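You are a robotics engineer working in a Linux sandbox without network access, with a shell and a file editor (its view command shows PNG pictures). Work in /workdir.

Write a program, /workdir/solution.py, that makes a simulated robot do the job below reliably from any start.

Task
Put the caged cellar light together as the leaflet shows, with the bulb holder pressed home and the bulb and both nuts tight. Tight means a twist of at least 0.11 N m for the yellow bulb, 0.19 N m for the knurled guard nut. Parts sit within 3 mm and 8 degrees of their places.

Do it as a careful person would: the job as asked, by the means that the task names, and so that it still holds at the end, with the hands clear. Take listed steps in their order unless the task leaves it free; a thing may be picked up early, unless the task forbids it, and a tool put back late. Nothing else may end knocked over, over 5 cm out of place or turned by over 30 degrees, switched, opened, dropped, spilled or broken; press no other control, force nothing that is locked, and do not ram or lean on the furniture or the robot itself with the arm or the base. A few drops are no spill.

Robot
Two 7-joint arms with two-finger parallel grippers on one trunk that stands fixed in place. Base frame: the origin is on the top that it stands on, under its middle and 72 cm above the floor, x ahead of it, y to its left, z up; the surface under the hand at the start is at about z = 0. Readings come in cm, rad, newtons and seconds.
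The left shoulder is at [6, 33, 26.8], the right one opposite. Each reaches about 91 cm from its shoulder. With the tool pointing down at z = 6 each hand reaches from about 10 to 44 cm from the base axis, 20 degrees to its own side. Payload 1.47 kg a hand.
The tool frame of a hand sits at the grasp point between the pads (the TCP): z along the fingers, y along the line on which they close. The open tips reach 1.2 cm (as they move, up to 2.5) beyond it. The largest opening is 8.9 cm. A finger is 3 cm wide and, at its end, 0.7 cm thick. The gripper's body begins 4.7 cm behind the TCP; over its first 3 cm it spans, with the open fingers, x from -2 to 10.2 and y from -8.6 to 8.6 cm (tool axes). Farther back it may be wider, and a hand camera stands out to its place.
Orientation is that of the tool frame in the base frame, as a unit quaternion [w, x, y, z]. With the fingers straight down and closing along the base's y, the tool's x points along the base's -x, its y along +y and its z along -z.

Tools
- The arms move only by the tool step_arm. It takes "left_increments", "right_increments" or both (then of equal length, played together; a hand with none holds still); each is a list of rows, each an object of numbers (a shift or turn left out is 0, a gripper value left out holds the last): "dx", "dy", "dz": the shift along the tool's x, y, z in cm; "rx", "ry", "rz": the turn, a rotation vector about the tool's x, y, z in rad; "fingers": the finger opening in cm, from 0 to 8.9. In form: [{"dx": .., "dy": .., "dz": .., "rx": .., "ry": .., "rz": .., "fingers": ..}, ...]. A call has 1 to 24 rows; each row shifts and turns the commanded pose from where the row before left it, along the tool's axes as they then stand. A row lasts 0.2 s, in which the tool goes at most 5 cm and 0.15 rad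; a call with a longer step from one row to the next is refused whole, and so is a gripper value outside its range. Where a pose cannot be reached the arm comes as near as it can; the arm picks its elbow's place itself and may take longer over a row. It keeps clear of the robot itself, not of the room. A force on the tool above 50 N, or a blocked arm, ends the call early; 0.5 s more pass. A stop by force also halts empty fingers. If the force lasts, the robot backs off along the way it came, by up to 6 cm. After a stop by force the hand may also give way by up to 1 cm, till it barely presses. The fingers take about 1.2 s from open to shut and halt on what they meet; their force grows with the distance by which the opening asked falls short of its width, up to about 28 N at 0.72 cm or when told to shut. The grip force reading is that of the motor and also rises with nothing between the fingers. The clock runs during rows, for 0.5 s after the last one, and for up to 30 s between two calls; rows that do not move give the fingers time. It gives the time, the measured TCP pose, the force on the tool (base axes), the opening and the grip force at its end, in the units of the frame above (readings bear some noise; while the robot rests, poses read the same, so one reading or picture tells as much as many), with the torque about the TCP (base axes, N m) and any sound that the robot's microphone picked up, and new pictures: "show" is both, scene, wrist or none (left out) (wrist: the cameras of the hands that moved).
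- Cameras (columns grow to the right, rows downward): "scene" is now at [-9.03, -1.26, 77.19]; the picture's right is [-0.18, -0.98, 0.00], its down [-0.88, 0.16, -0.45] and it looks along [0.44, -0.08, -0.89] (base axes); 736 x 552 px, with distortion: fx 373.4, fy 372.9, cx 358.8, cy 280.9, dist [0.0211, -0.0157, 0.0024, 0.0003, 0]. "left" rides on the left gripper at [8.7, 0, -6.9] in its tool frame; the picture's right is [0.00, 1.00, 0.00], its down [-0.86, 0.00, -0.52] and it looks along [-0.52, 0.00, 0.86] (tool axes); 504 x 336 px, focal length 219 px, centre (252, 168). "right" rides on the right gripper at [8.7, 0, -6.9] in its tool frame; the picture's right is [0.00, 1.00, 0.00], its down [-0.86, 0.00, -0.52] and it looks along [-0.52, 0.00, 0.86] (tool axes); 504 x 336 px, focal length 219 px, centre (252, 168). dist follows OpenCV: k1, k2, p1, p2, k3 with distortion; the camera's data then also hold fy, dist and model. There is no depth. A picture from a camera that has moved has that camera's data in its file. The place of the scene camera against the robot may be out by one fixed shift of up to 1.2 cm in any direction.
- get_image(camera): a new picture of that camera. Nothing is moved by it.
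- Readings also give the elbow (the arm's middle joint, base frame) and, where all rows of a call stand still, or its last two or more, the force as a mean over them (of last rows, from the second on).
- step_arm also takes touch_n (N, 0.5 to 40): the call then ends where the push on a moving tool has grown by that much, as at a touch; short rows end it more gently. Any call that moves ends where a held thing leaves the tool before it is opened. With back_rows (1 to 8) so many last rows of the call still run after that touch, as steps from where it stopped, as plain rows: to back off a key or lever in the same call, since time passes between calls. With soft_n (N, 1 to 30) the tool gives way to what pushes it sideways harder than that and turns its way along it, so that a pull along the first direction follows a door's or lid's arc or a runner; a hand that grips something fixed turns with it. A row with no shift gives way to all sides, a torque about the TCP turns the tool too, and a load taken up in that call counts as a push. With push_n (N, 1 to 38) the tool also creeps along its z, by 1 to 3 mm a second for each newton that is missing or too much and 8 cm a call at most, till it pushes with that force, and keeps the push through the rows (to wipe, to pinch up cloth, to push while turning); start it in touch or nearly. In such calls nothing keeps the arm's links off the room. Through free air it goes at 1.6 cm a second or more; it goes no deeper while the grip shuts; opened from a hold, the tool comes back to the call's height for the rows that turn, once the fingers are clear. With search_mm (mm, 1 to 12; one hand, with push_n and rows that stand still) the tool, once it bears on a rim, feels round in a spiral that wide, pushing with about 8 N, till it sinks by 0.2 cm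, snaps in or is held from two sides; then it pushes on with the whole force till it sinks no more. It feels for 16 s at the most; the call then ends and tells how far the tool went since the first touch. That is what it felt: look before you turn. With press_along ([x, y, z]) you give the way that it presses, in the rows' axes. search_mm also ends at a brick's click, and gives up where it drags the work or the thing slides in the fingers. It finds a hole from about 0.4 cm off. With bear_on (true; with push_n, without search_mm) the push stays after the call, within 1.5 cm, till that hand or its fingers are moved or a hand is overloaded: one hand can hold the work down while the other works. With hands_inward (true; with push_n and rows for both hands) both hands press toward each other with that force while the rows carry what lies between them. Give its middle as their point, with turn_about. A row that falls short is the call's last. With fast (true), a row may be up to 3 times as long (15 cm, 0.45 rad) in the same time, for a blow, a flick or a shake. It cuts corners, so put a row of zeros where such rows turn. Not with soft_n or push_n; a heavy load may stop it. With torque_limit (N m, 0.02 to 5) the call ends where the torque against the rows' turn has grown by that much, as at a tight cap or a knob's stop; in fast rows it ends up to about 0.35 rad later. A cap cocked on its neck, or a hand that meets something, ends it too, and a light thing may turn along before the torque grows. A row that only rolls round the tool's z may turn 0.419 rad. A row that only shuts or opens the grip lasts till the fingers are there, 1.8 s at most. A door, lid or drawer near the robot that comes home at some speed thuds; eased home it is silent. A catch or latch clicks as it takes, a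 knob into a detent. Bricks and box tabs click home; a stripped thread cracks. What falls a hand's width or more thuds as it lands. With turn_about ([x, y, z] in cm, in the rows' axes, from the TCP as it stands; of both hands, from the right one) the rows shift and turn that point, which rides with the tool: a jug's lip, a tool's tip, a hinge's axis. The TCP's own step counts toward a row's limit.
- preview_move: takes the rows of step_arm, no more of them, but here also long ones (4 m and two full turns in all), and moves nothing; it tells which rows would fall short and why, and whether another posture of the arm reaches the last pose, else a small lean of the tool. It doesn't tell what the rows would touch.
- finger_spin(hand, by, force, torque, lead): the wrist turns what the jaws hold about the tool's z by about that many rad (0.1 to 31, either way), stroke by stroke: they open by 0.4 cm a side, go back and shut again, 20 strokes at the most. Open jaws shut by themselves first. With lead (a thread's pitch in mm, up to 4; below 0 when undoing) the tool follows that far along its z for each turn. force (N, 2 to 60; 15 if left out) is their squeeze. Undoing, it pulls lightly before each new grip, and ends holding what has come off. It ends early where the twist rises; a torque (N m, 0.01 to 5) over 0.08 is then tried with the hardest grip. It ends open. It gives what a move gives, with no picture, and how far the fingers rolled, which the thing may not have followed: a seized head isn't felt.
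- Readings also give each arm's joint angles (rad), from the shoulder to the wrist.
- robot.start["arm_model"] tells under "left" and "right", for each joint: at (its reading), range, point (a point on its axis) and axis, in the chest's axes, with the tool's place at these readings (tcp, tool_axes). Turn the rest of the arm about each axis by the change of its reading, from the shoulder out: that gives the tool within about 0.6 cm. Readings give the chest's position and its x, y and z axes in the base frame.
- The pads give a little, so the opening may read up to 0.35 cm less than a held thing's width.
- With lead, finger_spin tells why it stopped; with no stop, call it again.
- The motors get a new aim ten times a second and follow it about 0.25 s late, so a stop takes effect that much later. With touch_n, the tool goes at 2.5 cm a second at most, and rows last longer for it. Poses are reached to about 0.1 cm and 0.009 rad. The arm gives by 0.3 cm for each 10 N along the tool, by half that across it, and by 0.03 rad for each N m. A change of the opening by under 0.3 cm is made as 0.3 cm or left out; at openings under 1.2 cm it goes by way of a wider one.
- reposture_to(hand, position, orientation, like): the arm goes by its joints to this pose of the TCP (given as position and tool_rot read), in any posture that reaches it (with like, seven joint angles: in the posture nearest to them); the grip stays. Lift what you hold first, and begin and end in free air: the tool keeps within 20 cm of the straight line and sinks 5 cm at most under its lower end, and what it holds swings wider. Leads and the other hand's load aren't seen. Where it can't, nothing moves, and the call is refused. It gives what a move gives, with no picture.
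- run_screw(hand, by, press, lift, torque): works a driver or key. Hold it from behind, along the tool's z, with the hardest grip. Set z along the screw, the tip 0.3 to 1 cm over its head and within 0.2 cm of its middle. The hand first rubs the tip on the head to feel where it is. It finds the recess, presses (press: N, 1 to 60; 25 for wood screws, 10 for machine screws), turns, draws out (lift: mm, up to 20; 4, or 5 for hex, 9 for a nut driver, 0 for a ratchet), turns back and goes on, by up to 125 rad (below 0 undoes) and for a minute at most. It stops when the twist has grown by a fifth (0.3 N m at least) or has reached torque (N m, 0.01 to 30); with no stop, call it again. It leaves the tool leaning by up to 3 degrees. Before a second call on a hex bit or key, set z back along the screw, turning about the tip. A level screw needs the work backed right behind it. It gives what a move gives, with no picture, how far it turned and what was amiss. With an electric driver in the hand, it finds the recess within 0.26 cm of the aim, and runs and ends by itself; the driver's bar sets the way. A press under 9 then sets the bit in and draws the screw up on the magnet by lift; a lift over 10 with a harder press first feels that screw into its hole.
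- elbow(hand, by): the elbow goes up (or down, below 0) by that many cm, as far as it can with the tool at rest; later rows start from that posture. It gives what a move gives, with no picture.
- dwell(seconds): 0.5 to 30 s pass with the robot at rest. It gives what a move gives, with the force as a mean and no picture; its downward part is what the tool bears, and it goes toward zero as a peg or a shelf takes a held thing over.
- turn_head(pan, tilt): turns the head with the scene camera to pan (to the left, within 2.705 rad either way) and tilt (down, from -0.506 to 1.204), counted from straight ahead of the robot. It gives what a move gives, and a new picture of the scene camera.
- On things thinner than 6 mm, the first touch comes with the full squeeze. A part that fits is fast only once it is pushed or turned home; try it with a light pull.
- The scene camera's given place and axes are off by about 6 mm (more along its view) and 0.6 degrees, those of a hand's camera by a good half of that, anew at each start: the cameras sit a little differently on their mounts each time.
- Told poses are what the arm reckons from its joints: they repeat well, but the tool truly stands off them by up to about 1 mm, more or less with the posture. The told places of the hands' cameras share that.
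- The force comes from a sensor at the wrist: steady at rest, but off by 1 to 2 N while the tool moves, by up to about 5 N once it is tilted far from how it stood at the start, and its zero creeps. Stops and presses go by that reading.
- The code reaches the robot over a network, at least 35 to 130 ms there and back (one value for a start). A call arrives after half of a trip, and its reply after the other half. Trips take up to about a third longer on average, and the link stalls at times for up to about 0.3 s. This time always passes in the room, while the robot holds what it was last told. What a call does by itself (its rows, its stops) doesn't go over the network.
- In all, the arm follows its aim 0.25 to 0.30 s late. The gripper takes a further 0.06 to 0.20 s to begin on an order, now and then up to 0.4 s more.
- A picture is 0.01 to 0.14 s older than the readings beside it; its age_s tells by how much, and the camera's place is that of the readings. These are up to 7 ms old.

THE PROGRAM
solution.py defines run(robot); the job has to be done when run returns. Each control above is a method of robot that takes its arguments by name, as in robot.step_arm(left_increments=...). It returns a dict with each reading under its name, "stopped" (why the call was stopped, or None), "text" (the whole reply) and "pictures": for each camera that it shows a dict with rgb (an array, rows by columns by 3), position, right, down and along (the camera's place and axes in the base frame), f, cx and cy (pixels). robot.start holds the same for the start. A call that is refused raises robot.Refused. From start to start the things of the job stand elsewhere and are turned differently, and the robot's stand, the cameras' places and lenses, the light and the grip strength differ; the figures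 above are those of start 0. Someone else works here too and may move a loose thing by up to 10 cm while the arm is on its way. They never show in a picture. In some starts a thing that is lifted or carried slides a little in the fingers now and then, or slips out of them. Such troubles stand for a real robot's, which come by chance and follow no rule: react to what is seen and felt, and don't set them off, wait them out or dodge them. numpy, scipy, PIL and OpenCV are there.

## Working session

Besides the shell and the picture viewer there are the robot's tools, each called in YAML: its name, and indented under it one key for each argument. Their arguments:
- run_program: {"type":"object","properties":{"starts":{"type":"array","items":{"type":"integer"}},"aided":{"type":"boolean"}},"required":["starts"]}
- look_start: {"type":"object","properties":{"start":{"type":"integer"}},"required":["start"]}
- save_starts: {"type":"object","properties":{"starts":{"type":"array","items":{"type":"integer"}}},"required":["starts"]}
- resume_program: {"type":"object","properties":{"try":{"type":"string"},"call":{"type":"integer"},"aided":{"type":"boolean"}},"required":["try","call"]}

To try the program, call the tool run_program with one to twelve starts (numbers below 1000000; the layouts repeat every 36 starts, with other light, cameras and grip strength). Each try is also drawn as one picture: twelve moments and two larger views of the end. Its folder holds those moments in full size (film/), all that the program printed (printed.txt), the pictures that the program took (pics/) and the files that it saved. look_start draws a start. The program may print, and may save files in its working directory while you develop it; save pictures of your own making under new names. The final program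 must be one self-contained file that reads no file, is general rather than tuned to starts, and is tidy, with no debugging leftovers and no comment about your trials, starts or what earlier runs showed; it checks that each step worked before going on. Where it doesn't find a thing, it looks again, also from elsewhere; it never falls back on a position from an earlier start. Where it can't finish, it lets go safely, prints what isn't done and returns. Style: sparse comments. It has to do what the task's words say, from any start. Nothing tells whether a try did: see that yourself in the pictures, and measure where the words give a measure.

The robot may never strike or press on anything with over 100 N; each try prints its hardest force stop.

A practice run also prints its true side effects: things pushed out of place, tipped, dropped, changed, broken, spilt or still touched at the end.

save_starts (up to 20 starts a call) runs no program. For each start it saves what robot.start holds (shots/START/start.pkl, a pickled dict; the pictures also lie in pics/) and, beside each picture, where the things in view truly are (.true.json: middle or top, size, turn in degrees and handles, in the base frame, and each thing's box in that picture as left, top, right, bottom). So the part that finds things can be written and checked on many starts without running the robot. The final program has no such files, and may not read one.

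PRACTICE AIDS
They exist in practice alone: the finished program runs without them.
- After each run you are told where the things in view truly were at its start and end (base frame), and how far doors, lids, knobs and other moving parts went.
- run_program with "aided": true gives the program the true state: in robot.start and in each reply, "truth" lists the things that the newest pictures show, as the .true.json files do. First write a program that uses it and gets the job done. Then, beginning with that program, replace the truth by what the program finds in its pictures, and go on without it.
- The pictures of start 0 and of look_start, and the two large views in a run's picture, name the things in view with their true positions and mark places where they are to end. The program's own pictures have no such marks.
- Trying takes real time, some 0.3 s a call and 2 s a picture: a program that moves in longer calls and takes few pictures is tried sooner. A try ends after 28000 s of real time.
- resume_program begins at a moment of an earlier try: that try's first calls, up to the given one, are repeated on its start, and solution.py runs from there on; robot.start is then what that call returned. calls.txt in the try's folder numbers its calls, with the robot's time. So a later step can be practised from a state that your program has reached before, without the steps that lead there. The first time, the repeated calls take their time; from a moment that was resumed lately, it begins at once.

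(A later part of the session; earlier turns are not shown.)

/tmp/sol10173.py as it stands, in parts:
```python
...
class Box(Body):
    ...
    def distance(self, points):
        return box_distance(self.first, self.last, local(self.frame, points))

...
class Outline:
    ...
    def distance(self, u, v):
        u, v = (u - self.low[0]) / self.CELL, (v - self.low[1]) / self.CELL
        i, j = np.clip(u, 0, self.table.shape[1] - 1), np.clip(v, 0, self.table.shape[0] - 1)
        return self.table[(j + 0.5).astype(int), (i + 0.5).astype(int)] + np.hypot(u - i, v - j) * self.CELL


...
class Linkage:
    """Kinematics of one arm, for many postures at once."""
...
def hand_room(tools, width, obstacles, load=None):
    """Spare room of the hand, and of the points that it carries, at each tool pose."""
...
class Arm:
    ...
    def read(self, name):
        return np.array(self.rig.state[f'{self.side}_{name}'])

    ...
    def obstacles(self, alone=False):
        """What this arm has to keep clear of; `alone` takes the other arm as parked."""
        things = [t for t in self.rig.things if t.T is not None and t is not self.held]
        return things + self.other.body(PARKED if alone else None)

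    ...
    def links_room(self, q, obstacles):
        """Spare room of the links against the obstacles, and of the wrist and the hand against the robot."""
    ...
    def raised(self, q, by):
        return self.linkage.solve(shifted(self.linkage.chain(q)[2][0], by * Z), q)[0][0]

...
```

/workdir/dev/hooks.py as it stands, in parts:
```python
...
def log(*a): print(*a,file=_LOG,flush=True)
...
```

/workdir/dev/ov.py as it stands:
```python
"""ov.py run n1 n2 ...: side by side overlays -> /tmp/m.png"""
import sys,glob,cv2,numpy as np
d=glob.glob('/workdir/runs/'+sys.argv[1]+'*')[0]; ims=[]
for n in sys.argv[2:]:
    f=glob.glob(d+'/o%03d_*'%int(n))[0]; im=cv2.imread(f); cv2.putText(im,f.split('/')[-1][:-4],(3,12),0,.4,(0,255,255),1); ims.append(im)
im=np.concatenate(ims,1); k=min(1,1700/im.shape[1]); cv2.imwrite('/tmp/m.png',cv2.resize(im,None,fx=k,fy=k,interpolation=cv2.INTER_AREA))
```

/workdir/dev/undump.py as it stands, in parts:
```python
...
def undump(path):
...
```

View /tmp/m1.png

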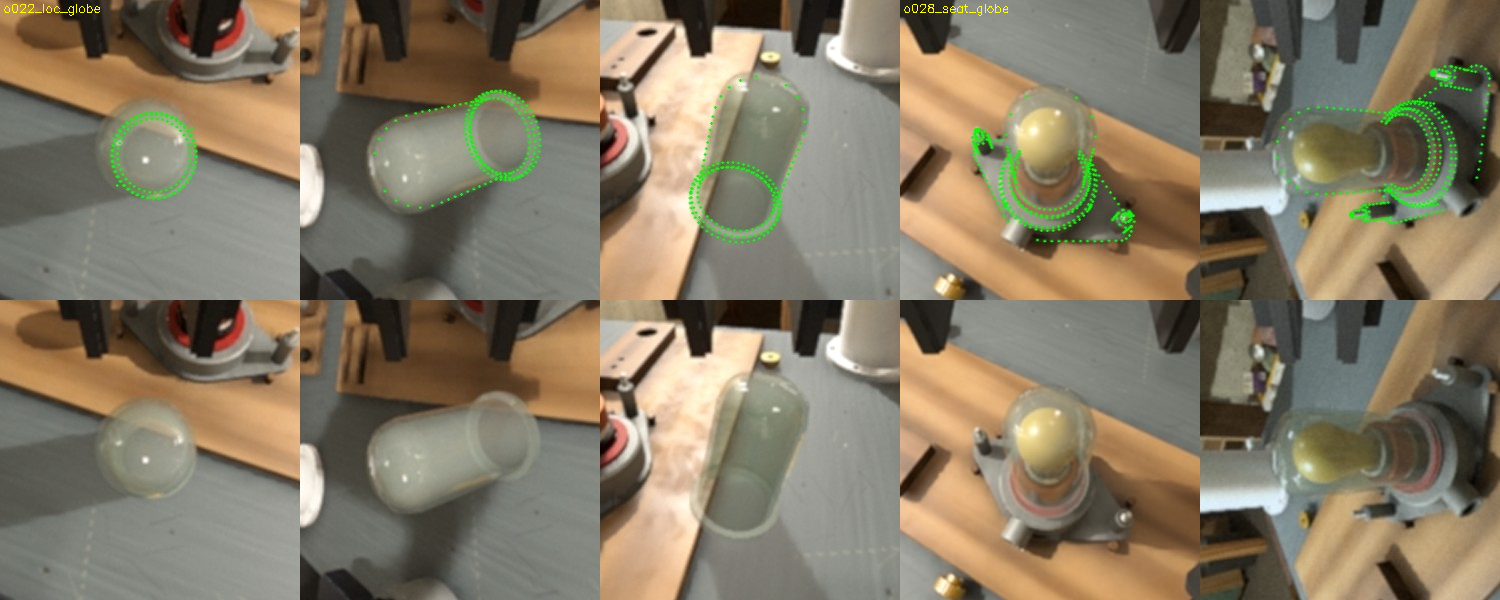

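View /tmp/m.png

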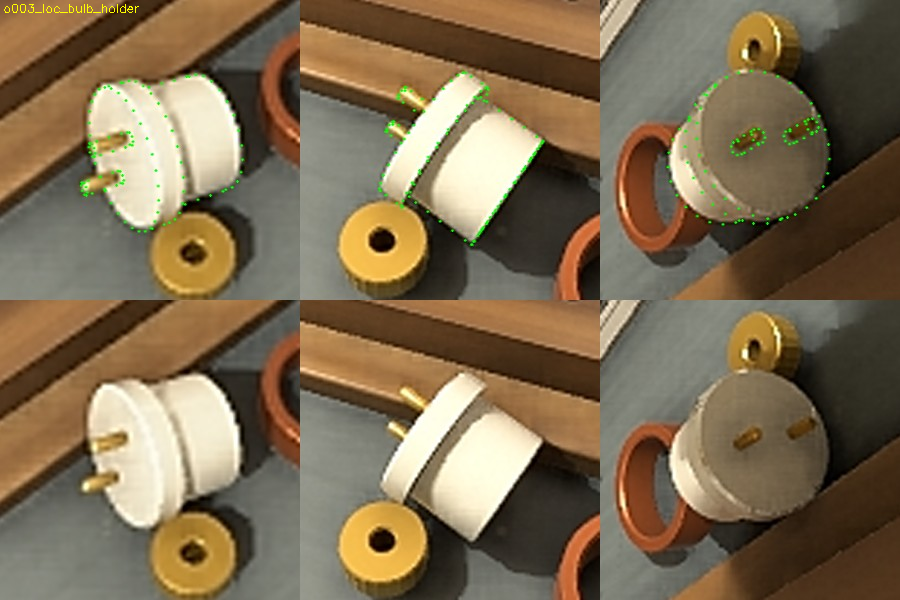

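```bash
cd /workdir; export OMP_NUM_THREADS=1 OPENBLAS_NUM_THREADS=1; cat dev/undump.py dev/none.py; ls runs/048_start66/*.pkl runs/048_start64/*.pkl; cat > /tmp/g.py <<'E'
exec(open('/workdir/dev/undump.py').read())
import glob
job,d=undump(sorted(glob.glob('/workdir/runs/048_start66/dump_plan_*'),key=lambda s:int(s.split('_')[-1][:-4]))[2])[:2]
def rep(arm,q):
    balls,tools=arm.linkage.balls(q); b=balls[0]
    print(arm.side,q,tools[0,:3,3],'room',arm.links_room(q,arm.obstacles(True)))
    print(' mast',job.mast.distance(b,30)-Linkage.RADII)
    for a in job.arms: print(' col',a.linkage.column.distance(b,30)-Linkage.RADII)
    print(b[6:].round(1).tolist())
    print(' hand-mast',hand_room(tools,5.8,[job.mast]),[hand_room(tools,5.8,[a.linkage.column]) for a in job.arms])
L,R_=job.arms
q=np.array([1.347, 0.403, 0.232, 2.059, -1.227, 0.808, 2.122]); rep(L,q); rep(L,L.raised(q,-3.3))
for q in ([0.986, -1.293, 0.883, 2.937, -0.014, 1.353, 1.48],[1.04, -1.3, 1.28, 2.99, 0.1, 1.48, 1.78],[1.574, -0.696, 0.555, 2.969, -0.447, 1.62, 2.429],[0.82, -1.05, 1.75, 3.0, 0.4, 1.19, 2.01]): rep(R_,np.array(q))
q=np.array([1.574, -0.696, 0.555, 2.969, -0.447, 1.62, 2.429]); rep(R_,R_.raised(q,-2.6))
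E
python /tmp/g.py
```

```text
import sys,pickle; sys.path.insert(0,'/workdir/src')
from i_job import *
np.set_printoptions(precision=2,suppress=True,linewidth=200)
class R:
    class Refused(Exception): pass
def undump(path):
    d=pickle.load(open(path,'rb')); r=R(); r.start=d['start']; job=Job(r); job.state=d['state']
    for t,T in zip(job.things,d['things']): t.T=T
    for p,v in zip(job.parts,d['parts']): p.T,p.seat,p.seated,p.done=v
    for a,(o,g),(h,grip,c) in zip(job.arms,d['mounts'],d['held']):
        a.mount.offset,a.mount.grey=o,g; a.held=None if h is None else job.parts[h]; a.grip=grip; a.caution=c; a.aimed=a.pose
    job.canopy=Thing(Shape(hull=[LOOSE_ROOM]),job.board.T)
    return job,d
import sys,time; sys.path.insert(0,'/workdir/dev')
def explain(job,part):
    here=Site(job,part,part.squared(part.T)); seat=Site(job,part,job.base.T@part.seat,rise=part.gates[0]-part.seat[2,3]+2)
    print(part.name,part.T[:3,3],'axis',part.axis,'tilt %.0f'%angle(part.axis,Z))
    for lean in sorted(LEANS):
        if not len(part.hold.grasps(lean)[0]): continue
        tools,gaps,c=here.table(lean); tl=np.degrees(np.arccos(np.clip(-tools[...,2,2],-1,1)))
        free=(here.room(tools[tl<95])>0).sum() if (tl<95).any() else 0
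        s=seat.table(lean)[2]
        print(' lean',lean,'grasps',len(tools),'handfree',free,'pick L %.1f R %.1f'%(c[0].min(),c[1].min()),'seat L %.1f R %.1f'%(s[0].min(),s[1].min()))
    print(' spots',free_spots(job,part))
if ':' in sys.argv[1]:
    arg=sys.argv[1]; exec(open('/workdir/dev/dry.py').read().split("if __name__")[0]); n,k=map(int,arg.split(':')); job=setup(n); part=job.parts[k]
    for p in job.parts[:k]: p.T,p.seated=shifted(job.base.T@p.seat,-THREAD*bool(p.torque)*Z),True
else:
    from undump import *
    job,d=undump(sys.argv[1]); part=job.parts[d['part']]
explain(job,part)
runs/048_start64/dump_plan_29.pkl
runs/048_start64/dump_plan_54.pkl
runs/048_start64/dump_plan_81.pkl
runs/048_start64/snap_explored.pkl
runs/048_start66/dump_plan_120.pkl
runs/048_start66/dump_plan_146.pkl
runs/048_start66/dump_plan_165.pkl
runs/048_start66/dump_plan_28.pkl
runs/048_start66/dump_plan_77.pkl
runs/048_start66/snap_bulb_holder.pkl
runs/048_start66/snap_collar.pkl
runs/048_start66/snap_explored.pkl
left [ 1.35  0.4   0.23  2.06 -1.23  0.81  2.12] [ 16.87 -21.79   9.27] room [0.73]
 mast [24.23 22.59 18.78 12.29  5.51  3.04  2.55  2.12  3.28  4.37  7.15  8.71  9.58]
 col [-9.28 -7.04  2.33 11.66 14.26 21.32 22.44 24.89 28.75 31.62 37.12 38.23 38.71]
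 col [52.03 50.13 47.89 46.26 39.98 31.98 26.19 20.77 14.76  7.82  7.03  5.35  3.69]
[[8.1, 2.3, 46.1], [7.6, -2.1, 40.9], [7.8, -7.6, 36.5], [7.4, -11.9, 31.2], [0.8, -15.4, 28.7], [3.6, -16.5, 25.3], [6.1, -17.5, 22.3]]
 hand-mast [2.] [array([2.]), array([0.5])]
left [ 1.36  0.48  0.21  2.05 -1.3   0.79  2.2 ] [ 16.87 -21.79   5.97] room [0.73]
 mast [24.16 22.1  17.79 12.01  5.38  2.89  2.84  2.38  3.84  4.87  7.15  8.71  8.97]
 col [-9.28 -7.28  2.   11.01 13.92 21.49 22.94 24.76 29.43 32.15 37.12 38.23 38.71]
 col [51.95 49.55 46.71 44.41 37.77 29.48 24.45 19.24 12.79  7.3   7.03  5.35  3.69]
[[8.3, 0.8, 43.9], [7.9, -3.2, 38.4], [7.9, -8.4, 33.7], [7.5, -12.4, 28.2], [0.8, -15.4, 25.4], [3.6, -16.5, 22.0], [6.1, -17.5, 19.0]]
 hand-mast [2.] [array([2.]), array([0.5])]
right [ 0.99 -1.29  0.88  2.94 -0.01  1.35  1.48] [ 16.46 -17.01  21.89] room [2.37]
 mast [17.41 24.54 26.6  34.48 34.52 26.25 29.07 22.9  16.47  9.    3.64  4.56  5.47]
 col [47.39 54.57 65.18 73.27 73.98 66.74 60.58 53.97 47.16 39.36 34.19 34.66 34.81]
 col [-9.28 -5.36  2.57 11.07 14.53 13.6   9.24  5.82  4.86  5.25 13.01 10.78  7.79]
[[-11.8, -38.1, 41.1], [-9.0, -31.9, 40.2], [-7.2, -25.5, 38.0], [-4.4, -19.3, 37.0], [-2.4, -11.9, 39.0], [0.8, -12.8, 36.1], [3.7, -13.6, 33.4]]
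 hand-mast [2.] [array([2.]), array([2.])]
right [ 1.04 -1.3   1.28  2.99  0.1   1.48  1.78] [ 16.34 -21.49  19.06] room [0.36]
 mast [17.68 25.01 27.14 35.2  34.73 27.01 29.81 23.62 17.47  9.97  4.33  5.86  6.84]
 col [47.66 55.03 65.69 73.91 74.17 67.4  61.25 54.65 48.27 40.46 34.65 35.88 36.73]
 col [-9.28 -5.36  2.6  11.08 14.88 14.33  9.9   5.79  5.07  5.1  12.09  9.06  6.21]
[[-14.0, -38.8, 35.5], [-11.6, -32.6, 34.0], [-9.8, -26.5, 31.1], [-7.3, -20.3, 29.6], [-5.5, -12.6, 30.1], [-1.7, -14.2, 28.2], [1.6, -15.5, 26.5]]
 hand-mast [2.] [array([2.]), array([0.66])]
right [ 1.57 -0.7   0.56  2.97 -0.45  1.62  2.43] [ 16.42 -21.62  19.  ] room [0.47]
 mast [20.72 26.42 24.84 30.47 27.64 23.38 21.6  19.98 15.78  9.39  4.52  6.04  7.02]
 col [50.72 56.42 63.63 70.1  68.91 62.65 57.03 51.09 46.2  39.6  34.83 36.06 36.9 ]
 col [-9.28 -7.08  1.25  9.76 14.72 15.25 10.37  6.67  3.07  3.96 11.89  8.86  6.03]
[[-2.0, -34.1, 48.3], [-2.7, -29.0, 43.7], [-4.1, -24.8, 38.3], [-4.7, -19.7, 33.8], [-5.4, -12.8, 30.0], [-1.6, -14.3, 28.1], [1.7, -15.7, 26.4]]
 hand-mast [2.] [array([2.]), array([0.54])]
right [ 0.82 -1.05  1.75  3.    0.4   1.19  2.01] [ 16.2  -21.62   8.83] room [0.42]
 mast [16.66 22.6  23.7  30.3  27.46 30.05 25.67 20.78 16.26 10.07  4.36  5.91  6.79]
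 col [46.61 52.63 62.36 69.52 68.05 62.63 57.49 52.   47.09 40.46 34.68 35.93 36.79]
 col [-9.28 -5.88  1.69 10.32 13.95 14.41  9.62  6.57  5.61  4.51 12.08  9.03  6.16]
[[-15.5, -34.7, 32.9], [-12.3, -29.8, 29.4], [-9.8, -25.3, 24.6], [-6.5, -20.4, 21.1], [-5.5, -12.7, 20.0], [-1.7, -14.2, 18.0], [1.6, -15.6, 16.3]]
 hand-mast [2.] [array([2.]), array([0.5])]
right [ 1.55 -0.6   0.58  2.99 -0.45  1.53  2.52] [ 16.42 -21.62  16.4 ] room [0.47]
 mast [20.55 25.67 31.82 28.46 24.91 20.83 20.18 18.42 14.89  9.07  4.52  6.04  7.02]
 col [50.55 55.67 62.39 68.4  66.64 60.1  54.85 49.36 45.16 39.23 34.83 36.06 36.9 ]
 col [-9.28 -7.43  1.85 10.21 15.5  14.75 10.01  5.68  2.84  3.84 11.89  8.86  6.03]
[[-2.2, -31.9, 47.8], [-2.7, -27.4, 42.7], [-3.9, -23.9, 36.8], [-4.4, -19.4, 31.6], [-5.4, -12.8, 27.4], [-1.6, -14.3, 25.5], [1.7, -15.7, 23.8]]
 hand-mast [2.] [array([2.]), array([0.54])]
```

```bash
cd /workdir; for s in 57 69; do echo == $s; grep -B4 -A3 -E "TROUBLE the (right|left) nut has" runs/048_start$s/log.txt | cut -c1-170; done; grep -A8 -E "^SEAT gasket" runs/048_start57/log.txt | cut -c1-150 | grep -v repost;  grep -E "^(LOCATED gasket|SIGHT gasket)" runs/048_start57/log.txt | cut -c1-200; grep -h "STAYS.* 0.5 False" runs/04[4678]*/log.txt | cut -c1-60 | awk '{print $2,$(NF-1)}' | tr '\n' ';'
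```

```text
== 57
  #581 t996 step_a r 5 {'touch_n': 12} [ 37.34 -40.93   6.11] F [ 0.2 -0.3  0.2] Tz -0.010 w 2.4 
  #582 t998 step_a r 5  [ 37.35 -40.96  10.1 ] F [ 0.1 -0.2  0.3] Tz 0.000 w 2.4 
  #583 t999 repost r   [ 37.32 -40.95  20.06] F [ 0.  -0.1  0.2] Tz -0.010 w 2.4 
  #584 t1001 repost r   [ 30.13 -21.14  19.57] F [ 0.  -0.1  0.7] Tz -0.010 w 0.0 STOP stopped (right hand): the held thing left the tool heard: thud
TROUBLE the right nut has left the hand
  #585 t1002 repost r   [ 33.52 -22.83  20.32] F [-0.1 -0.3  0.9] Tz -0.030 w 0.0 
  #587 t1005 repost r   [ 35.8  -16.4   20.35] F [-0.2 -0.2  0.6] Tz -0.010 w 0.0 
SEAT right nut [ 0.3  -0.2  -0.06] tilt 2.2 yaw 0.1 like 0.06 2 base [ 31.   -11.14   0.01] 0.1 o039
--
  #639 t1098 step_a r 5 {'touch_n': 5} [ 29.71 -37.99   3.78] F [ 0.9 -1.4  1.6] Tz 0.070 w 3.97 
STAYS right nut 0.5 True 0.35 
  #641 t1099 step_a r 1  [ 29.72 -38.     3.77] F [ 0.8 -1.5  1.7] Tz 0.070 w 2.32 
  #642 t1101 step_a r 5 {'touch_n': 12} [ 29.74 -37.97   5.7 ] F [ 0.8 -1.2  1.5] Tz 0.050 w 0.0 STOP stopped in row 5 (right hand): the held thing left the tool
TROUBLE the right nut has left the hand
  #643 t1103 repost r   [ 29.74 -38.06  20.71] F [ 0.8 -1.3  1.6] Tz 0.040 w 0.0 
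  #644 t1105 repost r   [ 24.47 -37.91  25.18] F [-0.3 -0.8  1. ] Tz -0.100 w 0.0 
  #645 t1107 repost r   [ 30.38 -32.69  20.6 ] F [-0.1 -0.2  0.2] Tz 0.020 w 0.0 
== 69
STAYS left nut 0.5 True 0.39 
  #419 t702 step_a r 1  [ 28.73 -48.59   2.94] F [-0.2  0.4  0.7] Tz -0.010 w 2.41 
  #420 t704 step_a r 4 {'touch_n': 12} [ 28.72 -48.58   4.92] F [-0.7  0.2  0.3] Tz -0.030 w 2.41 
  #421 t705 step_a r 5  [ 28.77 -48.56   8.91] F [-0.6  0.3  0.6] Tz -0.030 w 0.0 STOP stopped in row 5 (right hand): the held thing left the tool
TROUBLE the left nut has left the hand
  #422 t707 repost r   [ 28.76 -48.61  18.94] F [-0.6  0.1  0.7] Tz -0.030 w 0.0 
  #423 t708 repost r   [ 28.11 -51.9   20.65] F [-0.5  0.2  0. ] Tz -0.010 w 0.0 
  #425 t710 repost r   [ 32.72 -48.01  20.61] F [-0.7  0.6  0.4] Tz 0.010 w 0.0 
--
STAYS left nut 0.5 True 0.43 
  #444 t746 step_a r 1  [ 26.83 -48.98   3.21] F [-1.   0.5  0.4] Tz 0.010 w 1.51 
  #445 t748 step_a r 5 {'touch_n': 12} [ 26.79 -48.97   5.24] F [-0.8  0.5 -0.1] Tz 0.000 w 1.51 
  #446 t749 step_a r 4  [ 26.83 -48.96   9.23] F [-0.9  0.3  0.3] Tz 0.000 w 0.0 STOP stopped in row 4 (right hand): the held thing left the tool
TROUBLE the left nut has left the hand
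  #447 t751 repost r   [ 26.82 -48.97  19.23] F [-0.6  0.5  0.1] Tz 0.010 w 0.0 
  #448 t753 repost r   [ 30.2  -46.82  20.61] F [-0.7  0.5  0.1] Tz 0.010 w 0.0 
  #450 t755 repost r   [ 28.48 -51.52  20.59] F [-0.4  0.8  0.4] Tz 0.010 w 0.0 
SEAT gasket [-0.01  0.11  0.28] tilt 4.8 yaw 0.1 like 0.17 2 base [ 31.03 -11.25   0.01] 0.1 o021
TROUBLE the gasket is not on its seat
SEAT gasket [-0.08  0.04  0.01] tilt 8.0 yaw 0.5 like 0.20 2 base [ 31.08 -11.09   0.01] 0.3 o022
SNAP gasket call 265
search globe 2 [16.36 -1.83 -0.22] tilt 0.4 yaw -0.0 0.44
LOCATED gasket [26.11 13.85  2.  ] tilt 0.0 yaw -0.0 like 0.60 o014 cpu 66
SIGHT gasket rel [-0.43  0.27 23.62] tilt 8.1 yaw -153.0 grip [-0.11  2.72  2.41] 0.1 like [0.45] base [ 31.01 -11.07   0.01] 0.2 [0.41] o015
SIGHT gasket rel [ 0.04  0.05 19.54] tilt 8.2 yaw -152.7 grip [-0.11  2.71  2.44] 0.4 like [0.42 0.47] base [ 31.01 -11.21   0.01] -0.2 [0.41 0.25] o016
SIGHT gasket rel [-0.03  0.04 19.6 ] tilt 8.5 yaw -48.0 grip [-0.06  0.2   5.28] 90.2 like [0.38 0.29] base [ 31.03 -11.24   0.01] 0.0 [0.28 0.42] o017
SIGHT gasket rel [ 0.13 -0.05 11.55] tilt 7.8 yaw -47.9 grip [0.03 0.18 5.21] 90.4 like [0.42 0.55] base [ 31.03 -11.27   0.01] 0.1 [0.37 0.41] o018
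SIGHT gasket rel [ 0.03 -0.03 11.45] tilt 7.9 yaw -47.9 grip [0.04 0.16 5.22] 90.4 like [0.41 0.55] base [ 31.05 -11.25   0.01] 0.1 [0.37 0.4 ] o019
SIGHT gasket rel [-0.01 -0.    5.03] tilt 7.9 yaw -47.9 grip [0.04 0.17 5.23] 90.4 like [0.42 0.36] base [ 31.05 -11.25   0.01] 0.0 [0.38 0.39] o020
collar 0.01;left 0.01;left 0.03;globe 0.09;globe 0.06;globe 0.06;globe 0.05;
```

```bash
cd /workdir; python - <<'E'
import glob,re,collections,numpy as np
np.set_printoptions(precision=2,suppress=True,linewidth=220)
D=collections.defaultdict(list)
for f in sorted(glob.glob('runs/04[468]_start*/log.txt')):
    for l in open(f):
        m=re.match(r'SEAT (.*?) \[(.*?)\] tilt (\S+) yaw \S+ like (\S+) (\d)',l)
        if m: v=np.array(m[2].split(),float); D[m[1].replace('left ','').replace('right ','')].append((float(m[4]),np.hypot(*v[:2]),v[2],float(m[3])))
for k,v in D.items():
    v=np.array(v); print(k,len(v),'\n  like',np.sort(v[:,0])[:9],np.median(v[:,0]),'\n  xy',np.sort(v[:,1])[-6:],'z',np.sort(v[:,2])[[0,1,2,-4,-3,-2,-1]],'tilt',np.sort(v[:,3])[-6:])
E
python dev/ov.py 048_start57 21 22
```

```text
bulb holder 34 
  like [0.44 0.46 0.46 0.47 0.49 0.5  0.5  0.51 0.51] 0.53 
  xy [0.07 0.07 0.08 0.08 0.08 0.09] z [-0.07 -0.07 -0.05  0.06  0.08  0.08  0.09] tilt [1.4 1.5 1.5 1.5 1.5 1.6]
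collar 34 
  like [0.35 0.35 0.36 0.37 0.38 0.38 0.39 0.39 0.39] 0.415 
  xy [0.1  0.1  0.11 0.11 0.14 0.14] z [-0.15 -0.14 -0.14  0.1   0.1   0.11  0.19] tilt [2.5 2.7 2.9 3.2 3.2 4.5]
bulb 64 
  like [0.48 0.48 0.48 0.49 0.49 0.49 0.49 0.5  0.5 ] 0.54 
  xy [0.18 0.18 0.18 0.28 0.29 0.49] z [-0.62 -0.59 -0.57  0.18  0.19  0.21  0.22] tilt [3.6 3.6 3.6 3.7 4.  4. ]
gasket 31 
  like [0.17 0.2  0.24 0.28 0.28 0.28 0.39 0.4  0.42] 0.45 
  xy [0.12 0.12 0.14 0.14 0.19 0.22] z [-0.25 -0.24 -0.23  0.08  0.08  0.24  0.28] tilt [1.8 1.8 1.9 4.8 7.7 8. ]
globe 28 
  like [0.31 0.31 0.31 0.32 0.32 0.33 0.33 0.33 0.33] 0.355 
  xy [0.19 0.23 0.25 0.3  0.32 0.33] z [-0.31 -0.27 -0.19  0.06  0.07  0.11  0.21] tilt [2.  2.2 2.4 2.6 2.6 3.5]
guard 27 
  like [0.33 0.37 0.37 0.37 0.37 0.38 0.39 0.4  0.4 ] 0.44 
  xy [0.14 0.15 0.15 0.16 0.16 0.2 ] z [-0.11 -0.09 -0.07  0.09  0.1   0.13  0.15] tilt [0.5 0.6 0.6 0.6 0.7 1. ]
nut 135 
  like [0.04 0.04 0.04 0.06 0.08 0.38 0.38 0.38 0.38] 0.54 
  xy [0.27 0.33 0.36 0.38 0.44 0.61] z [-0.75 -0.73 -0.72  0.17  0.19  0.21  0.24] tilt [3.6 3.8 4.1 4.3 4.8 9.2]
```

View /tmp/m.png

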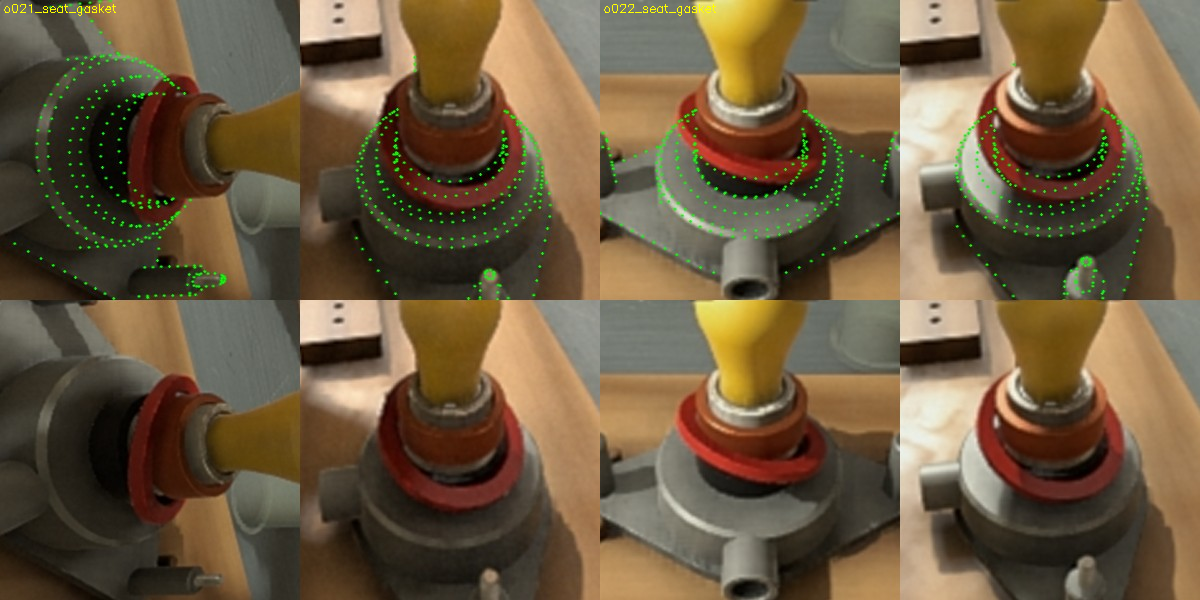

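```bash
cd /workdir; grep -B14 -E "^SEAT globe" runs/048_start57/log.txt | cut -c1-210; grep -E "SEAT gasket.*like 0.[23]" runs/04[468]_start*/log.txt | cut -c1-150; cat dev/drops.py; grep -h HANDOVER runs/04[468]_start*/log.txt | awk '{print $7,$9}' | sort | uniq -c
```

```text
SIGHT globe rel [-0.05  0.18 12.59] tilt 0.5 yaw 0.7 grip [ 0.04 -0.1   7.71] 0.3 like [0.34 0.29] base [ 30.99 -11.11   0.01] -0.2 [0.36 0.45] o024
  #294 t512 step_a r 4 {'touch_n': 6} [ 30.98 -11.07  23.09] F [ 0.  -0.1 -1.6] Tz -0.010 w 5.95 
SIGHT globe rel [-0.08  0.12 10.66] tilt 0.5 yaw 0.7 grip [ 0.05 -0.16  7.72] 0.3 like [0.35 0.28] base [ 30.98 -11.1    0.01] -0.2 [0.36 0.45] o025
  #297 t514 step_a r 1 {'touch_n': 6} [ 31.05 -11.2   23.09] F [ 0.  -0.3 -1.5] Tz -0.020 w 5.95 
  #298 t517 step_a r 11 {'touch_n': 6} [ 31.05 -11.2   16.72] F [-0.1 -0.1 -1.4] Tz 0.000 w 5.95 
SIGHT globe rel [-0.07 -0.05  4.25] tilt 0.3 yaw 0.5 grip [ 0.03 -0.18  7.76] 0.2 like [0.3  0.25] base [ 30.98 -11.11   0.01] 0.1 [0.37 0.46] o026
  #301 t519 step_a r 1 {'touch_n': 6} [ 31.05 -11.2   16.73] F [-0.1 -0.2 -1.5] Tz 0.000 w 5.95 
  #302 t522 step_a r 13 {'touch_n': 6} [ 31.08 -11.22  12.98] F [ 0.1  0.1 -1.3] Tz -0.010 w 5.95 
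  #303 t524 step_a r 6 {'touch_n': 6} [ 31.11 -11.2   12.51] F [-0.8 -1.2  2.9] Tz 0.010 w 6.0 
  #304 t525 step_a r 1  [ 31.07 -11.22  12.53] F [-0.1  0.  -1.4] Tz -0.010 w 5.95 
  #305 t526 step_a r 1  [ 31.09 -11.23  12.54] F [-0.1 -0.1  0.4] Tz -0.010 w 6.72 
  #306 t527 step_a r 1  [ 31.09 -11.23  12.53] F [-0.2 -0.2  0.4] Tz 0.000 w 7.65 
  #307 t529 step_a r 4 {'touch_n': 8} [ 31.13 -11.26  14.  ] F [-0.3 -0.2  0.4] Tz -0.020 w 7.65 
  #308 t532 step_a r 12  [ 31.08 -11.21  25.21] F [0.  0.  0.5] Tz -0.010 w 7.65 
SEAT globe [-0.03 -0.07  0.06] tilt 1.4 yaw 0.1 like 0.36 2 base [ 31.01 -11.1    0.01] 0.1 o027
runs/046_start15/log.txt:SEAT gasket [-0.07  0.12  0.04] tilt 0.8 yaw -2.9 like 0.39 2 base [ 31.34 -11.34   0.02] -2.9 o022
runs/046_start24/log.txt:SEAT gasket [-0.19  0.12  0.08] tilt 1.7 yaw -2.7 like 0.28 2 base [26.44 -6.5   0.  ] -2.7 o022
runs/046_start25/log.txt:SEAT gasket [-0.08 -0.04  0.24] tilt 1.8 yaw -0.3 like 0.28 2 base [ 30.95 -11.1    0.02] -0.4 o021
runs/048_start49/log.txt:SEAT gasket [-0.02 -0.06 -0.11] tilt 7.7 yaw -2.1 like 0.24 2 base [ 31.19 -11.16   0.01] -2.1 o021
runs/048_start57/log.txt:SEAT gasket [-0.08  0.04  0.01] tilt 8.0 yaw 0.5 like 0.20 2 base [ 31.08 -11.09   0.01] 0.3 o022
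runs/048_start68/log.txt:SEAT gasket [-0.17  0.09  0.08] tilt 1.6 yaw -3.3 like 0.28 2 base [ 30.98 -11.05   0.01] -3.3 o026
LIMIT=4
def let_fall(job,arm,why):
    part=arm.held; log('DROP',part.name,why,tl(part.T))
    try: arm.fingers(arm.span+1.2); arm.lift(2.5); arm.fingers(0)
    except Trouble: pass
    if arm.held:
        try: arm.lose()
        except Trouble: pass
def run(robot):
    p=Proxy(robot); job=Job(p); rng=np.random.default_rng(int(1e4*abs(robot.start['left_position'][0]+robot.start['right_position'][1]*7))+int(_tm.time())); out=[]
    Job.tighten=lambda s,part:None
    try:
        job.explore()
        for part in job.parts:
            job.failures=0
            try:
                for k in range(3):
                    views=job.locate(part)
                    if part.shape is GASKET: plan=Handover(job,part); arm=plan.giver
                    else: plan=plan_carry(job,part)[0]; arm=plan.arm
                    try: job.pick(arm,plan,part,views)
                    except Trouble: continue
                    arm.lift(rng.uniform(-3,4)); let_fall(job,arm,'lift'); break
            except Trouble as e: out.append('pre %s: %s'%(part.name,e))
        log('PHASE 2')
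        for part in job.parts:
            job.failures=0
            try: job.complete(part); out.append(part.name[:2]+str(job.failures))
            except (Trouble,Abort) as e:
                out.append('FAIL %s: %s'%(part.name,_TR[-1])); break
        for part in job.loose:
            job.failures=0
            try:
                job.locate(part); Handover(job,part) if part.shape is GASKET else plan_carry(job,part); out.append('plan '+part.name[:2])
            except Trouble as e: out.append('NOPLAN %s: %s'%(part.name,e))
    except Exception: log(_tb.format_exc()); print('EXC',_tb.format_exc()[-200:])
    print('calls',p.n,out)
      1 11 1.90
     32 8 1.64
      2 8 2.04
      1 8 2.54
```

```bash
cd /workdir; python - <<'E'
import cv2,numpy as np,glob
fs=[glob.glob(f'runs/{r}/o{n:03d}_*')[0] for r,n in (('046_start24',22),('046_start25',21),('048_start49',21),('048_start68',26))]
ims=[cv2.imread(f)[300:] for f in fs]
cv2.imwrite('/tmp/m.png',np.r_[np.concatenate(ims[:2],1),np.concatenate(ims[2:],1)])
E
```

```text
(no output)
```

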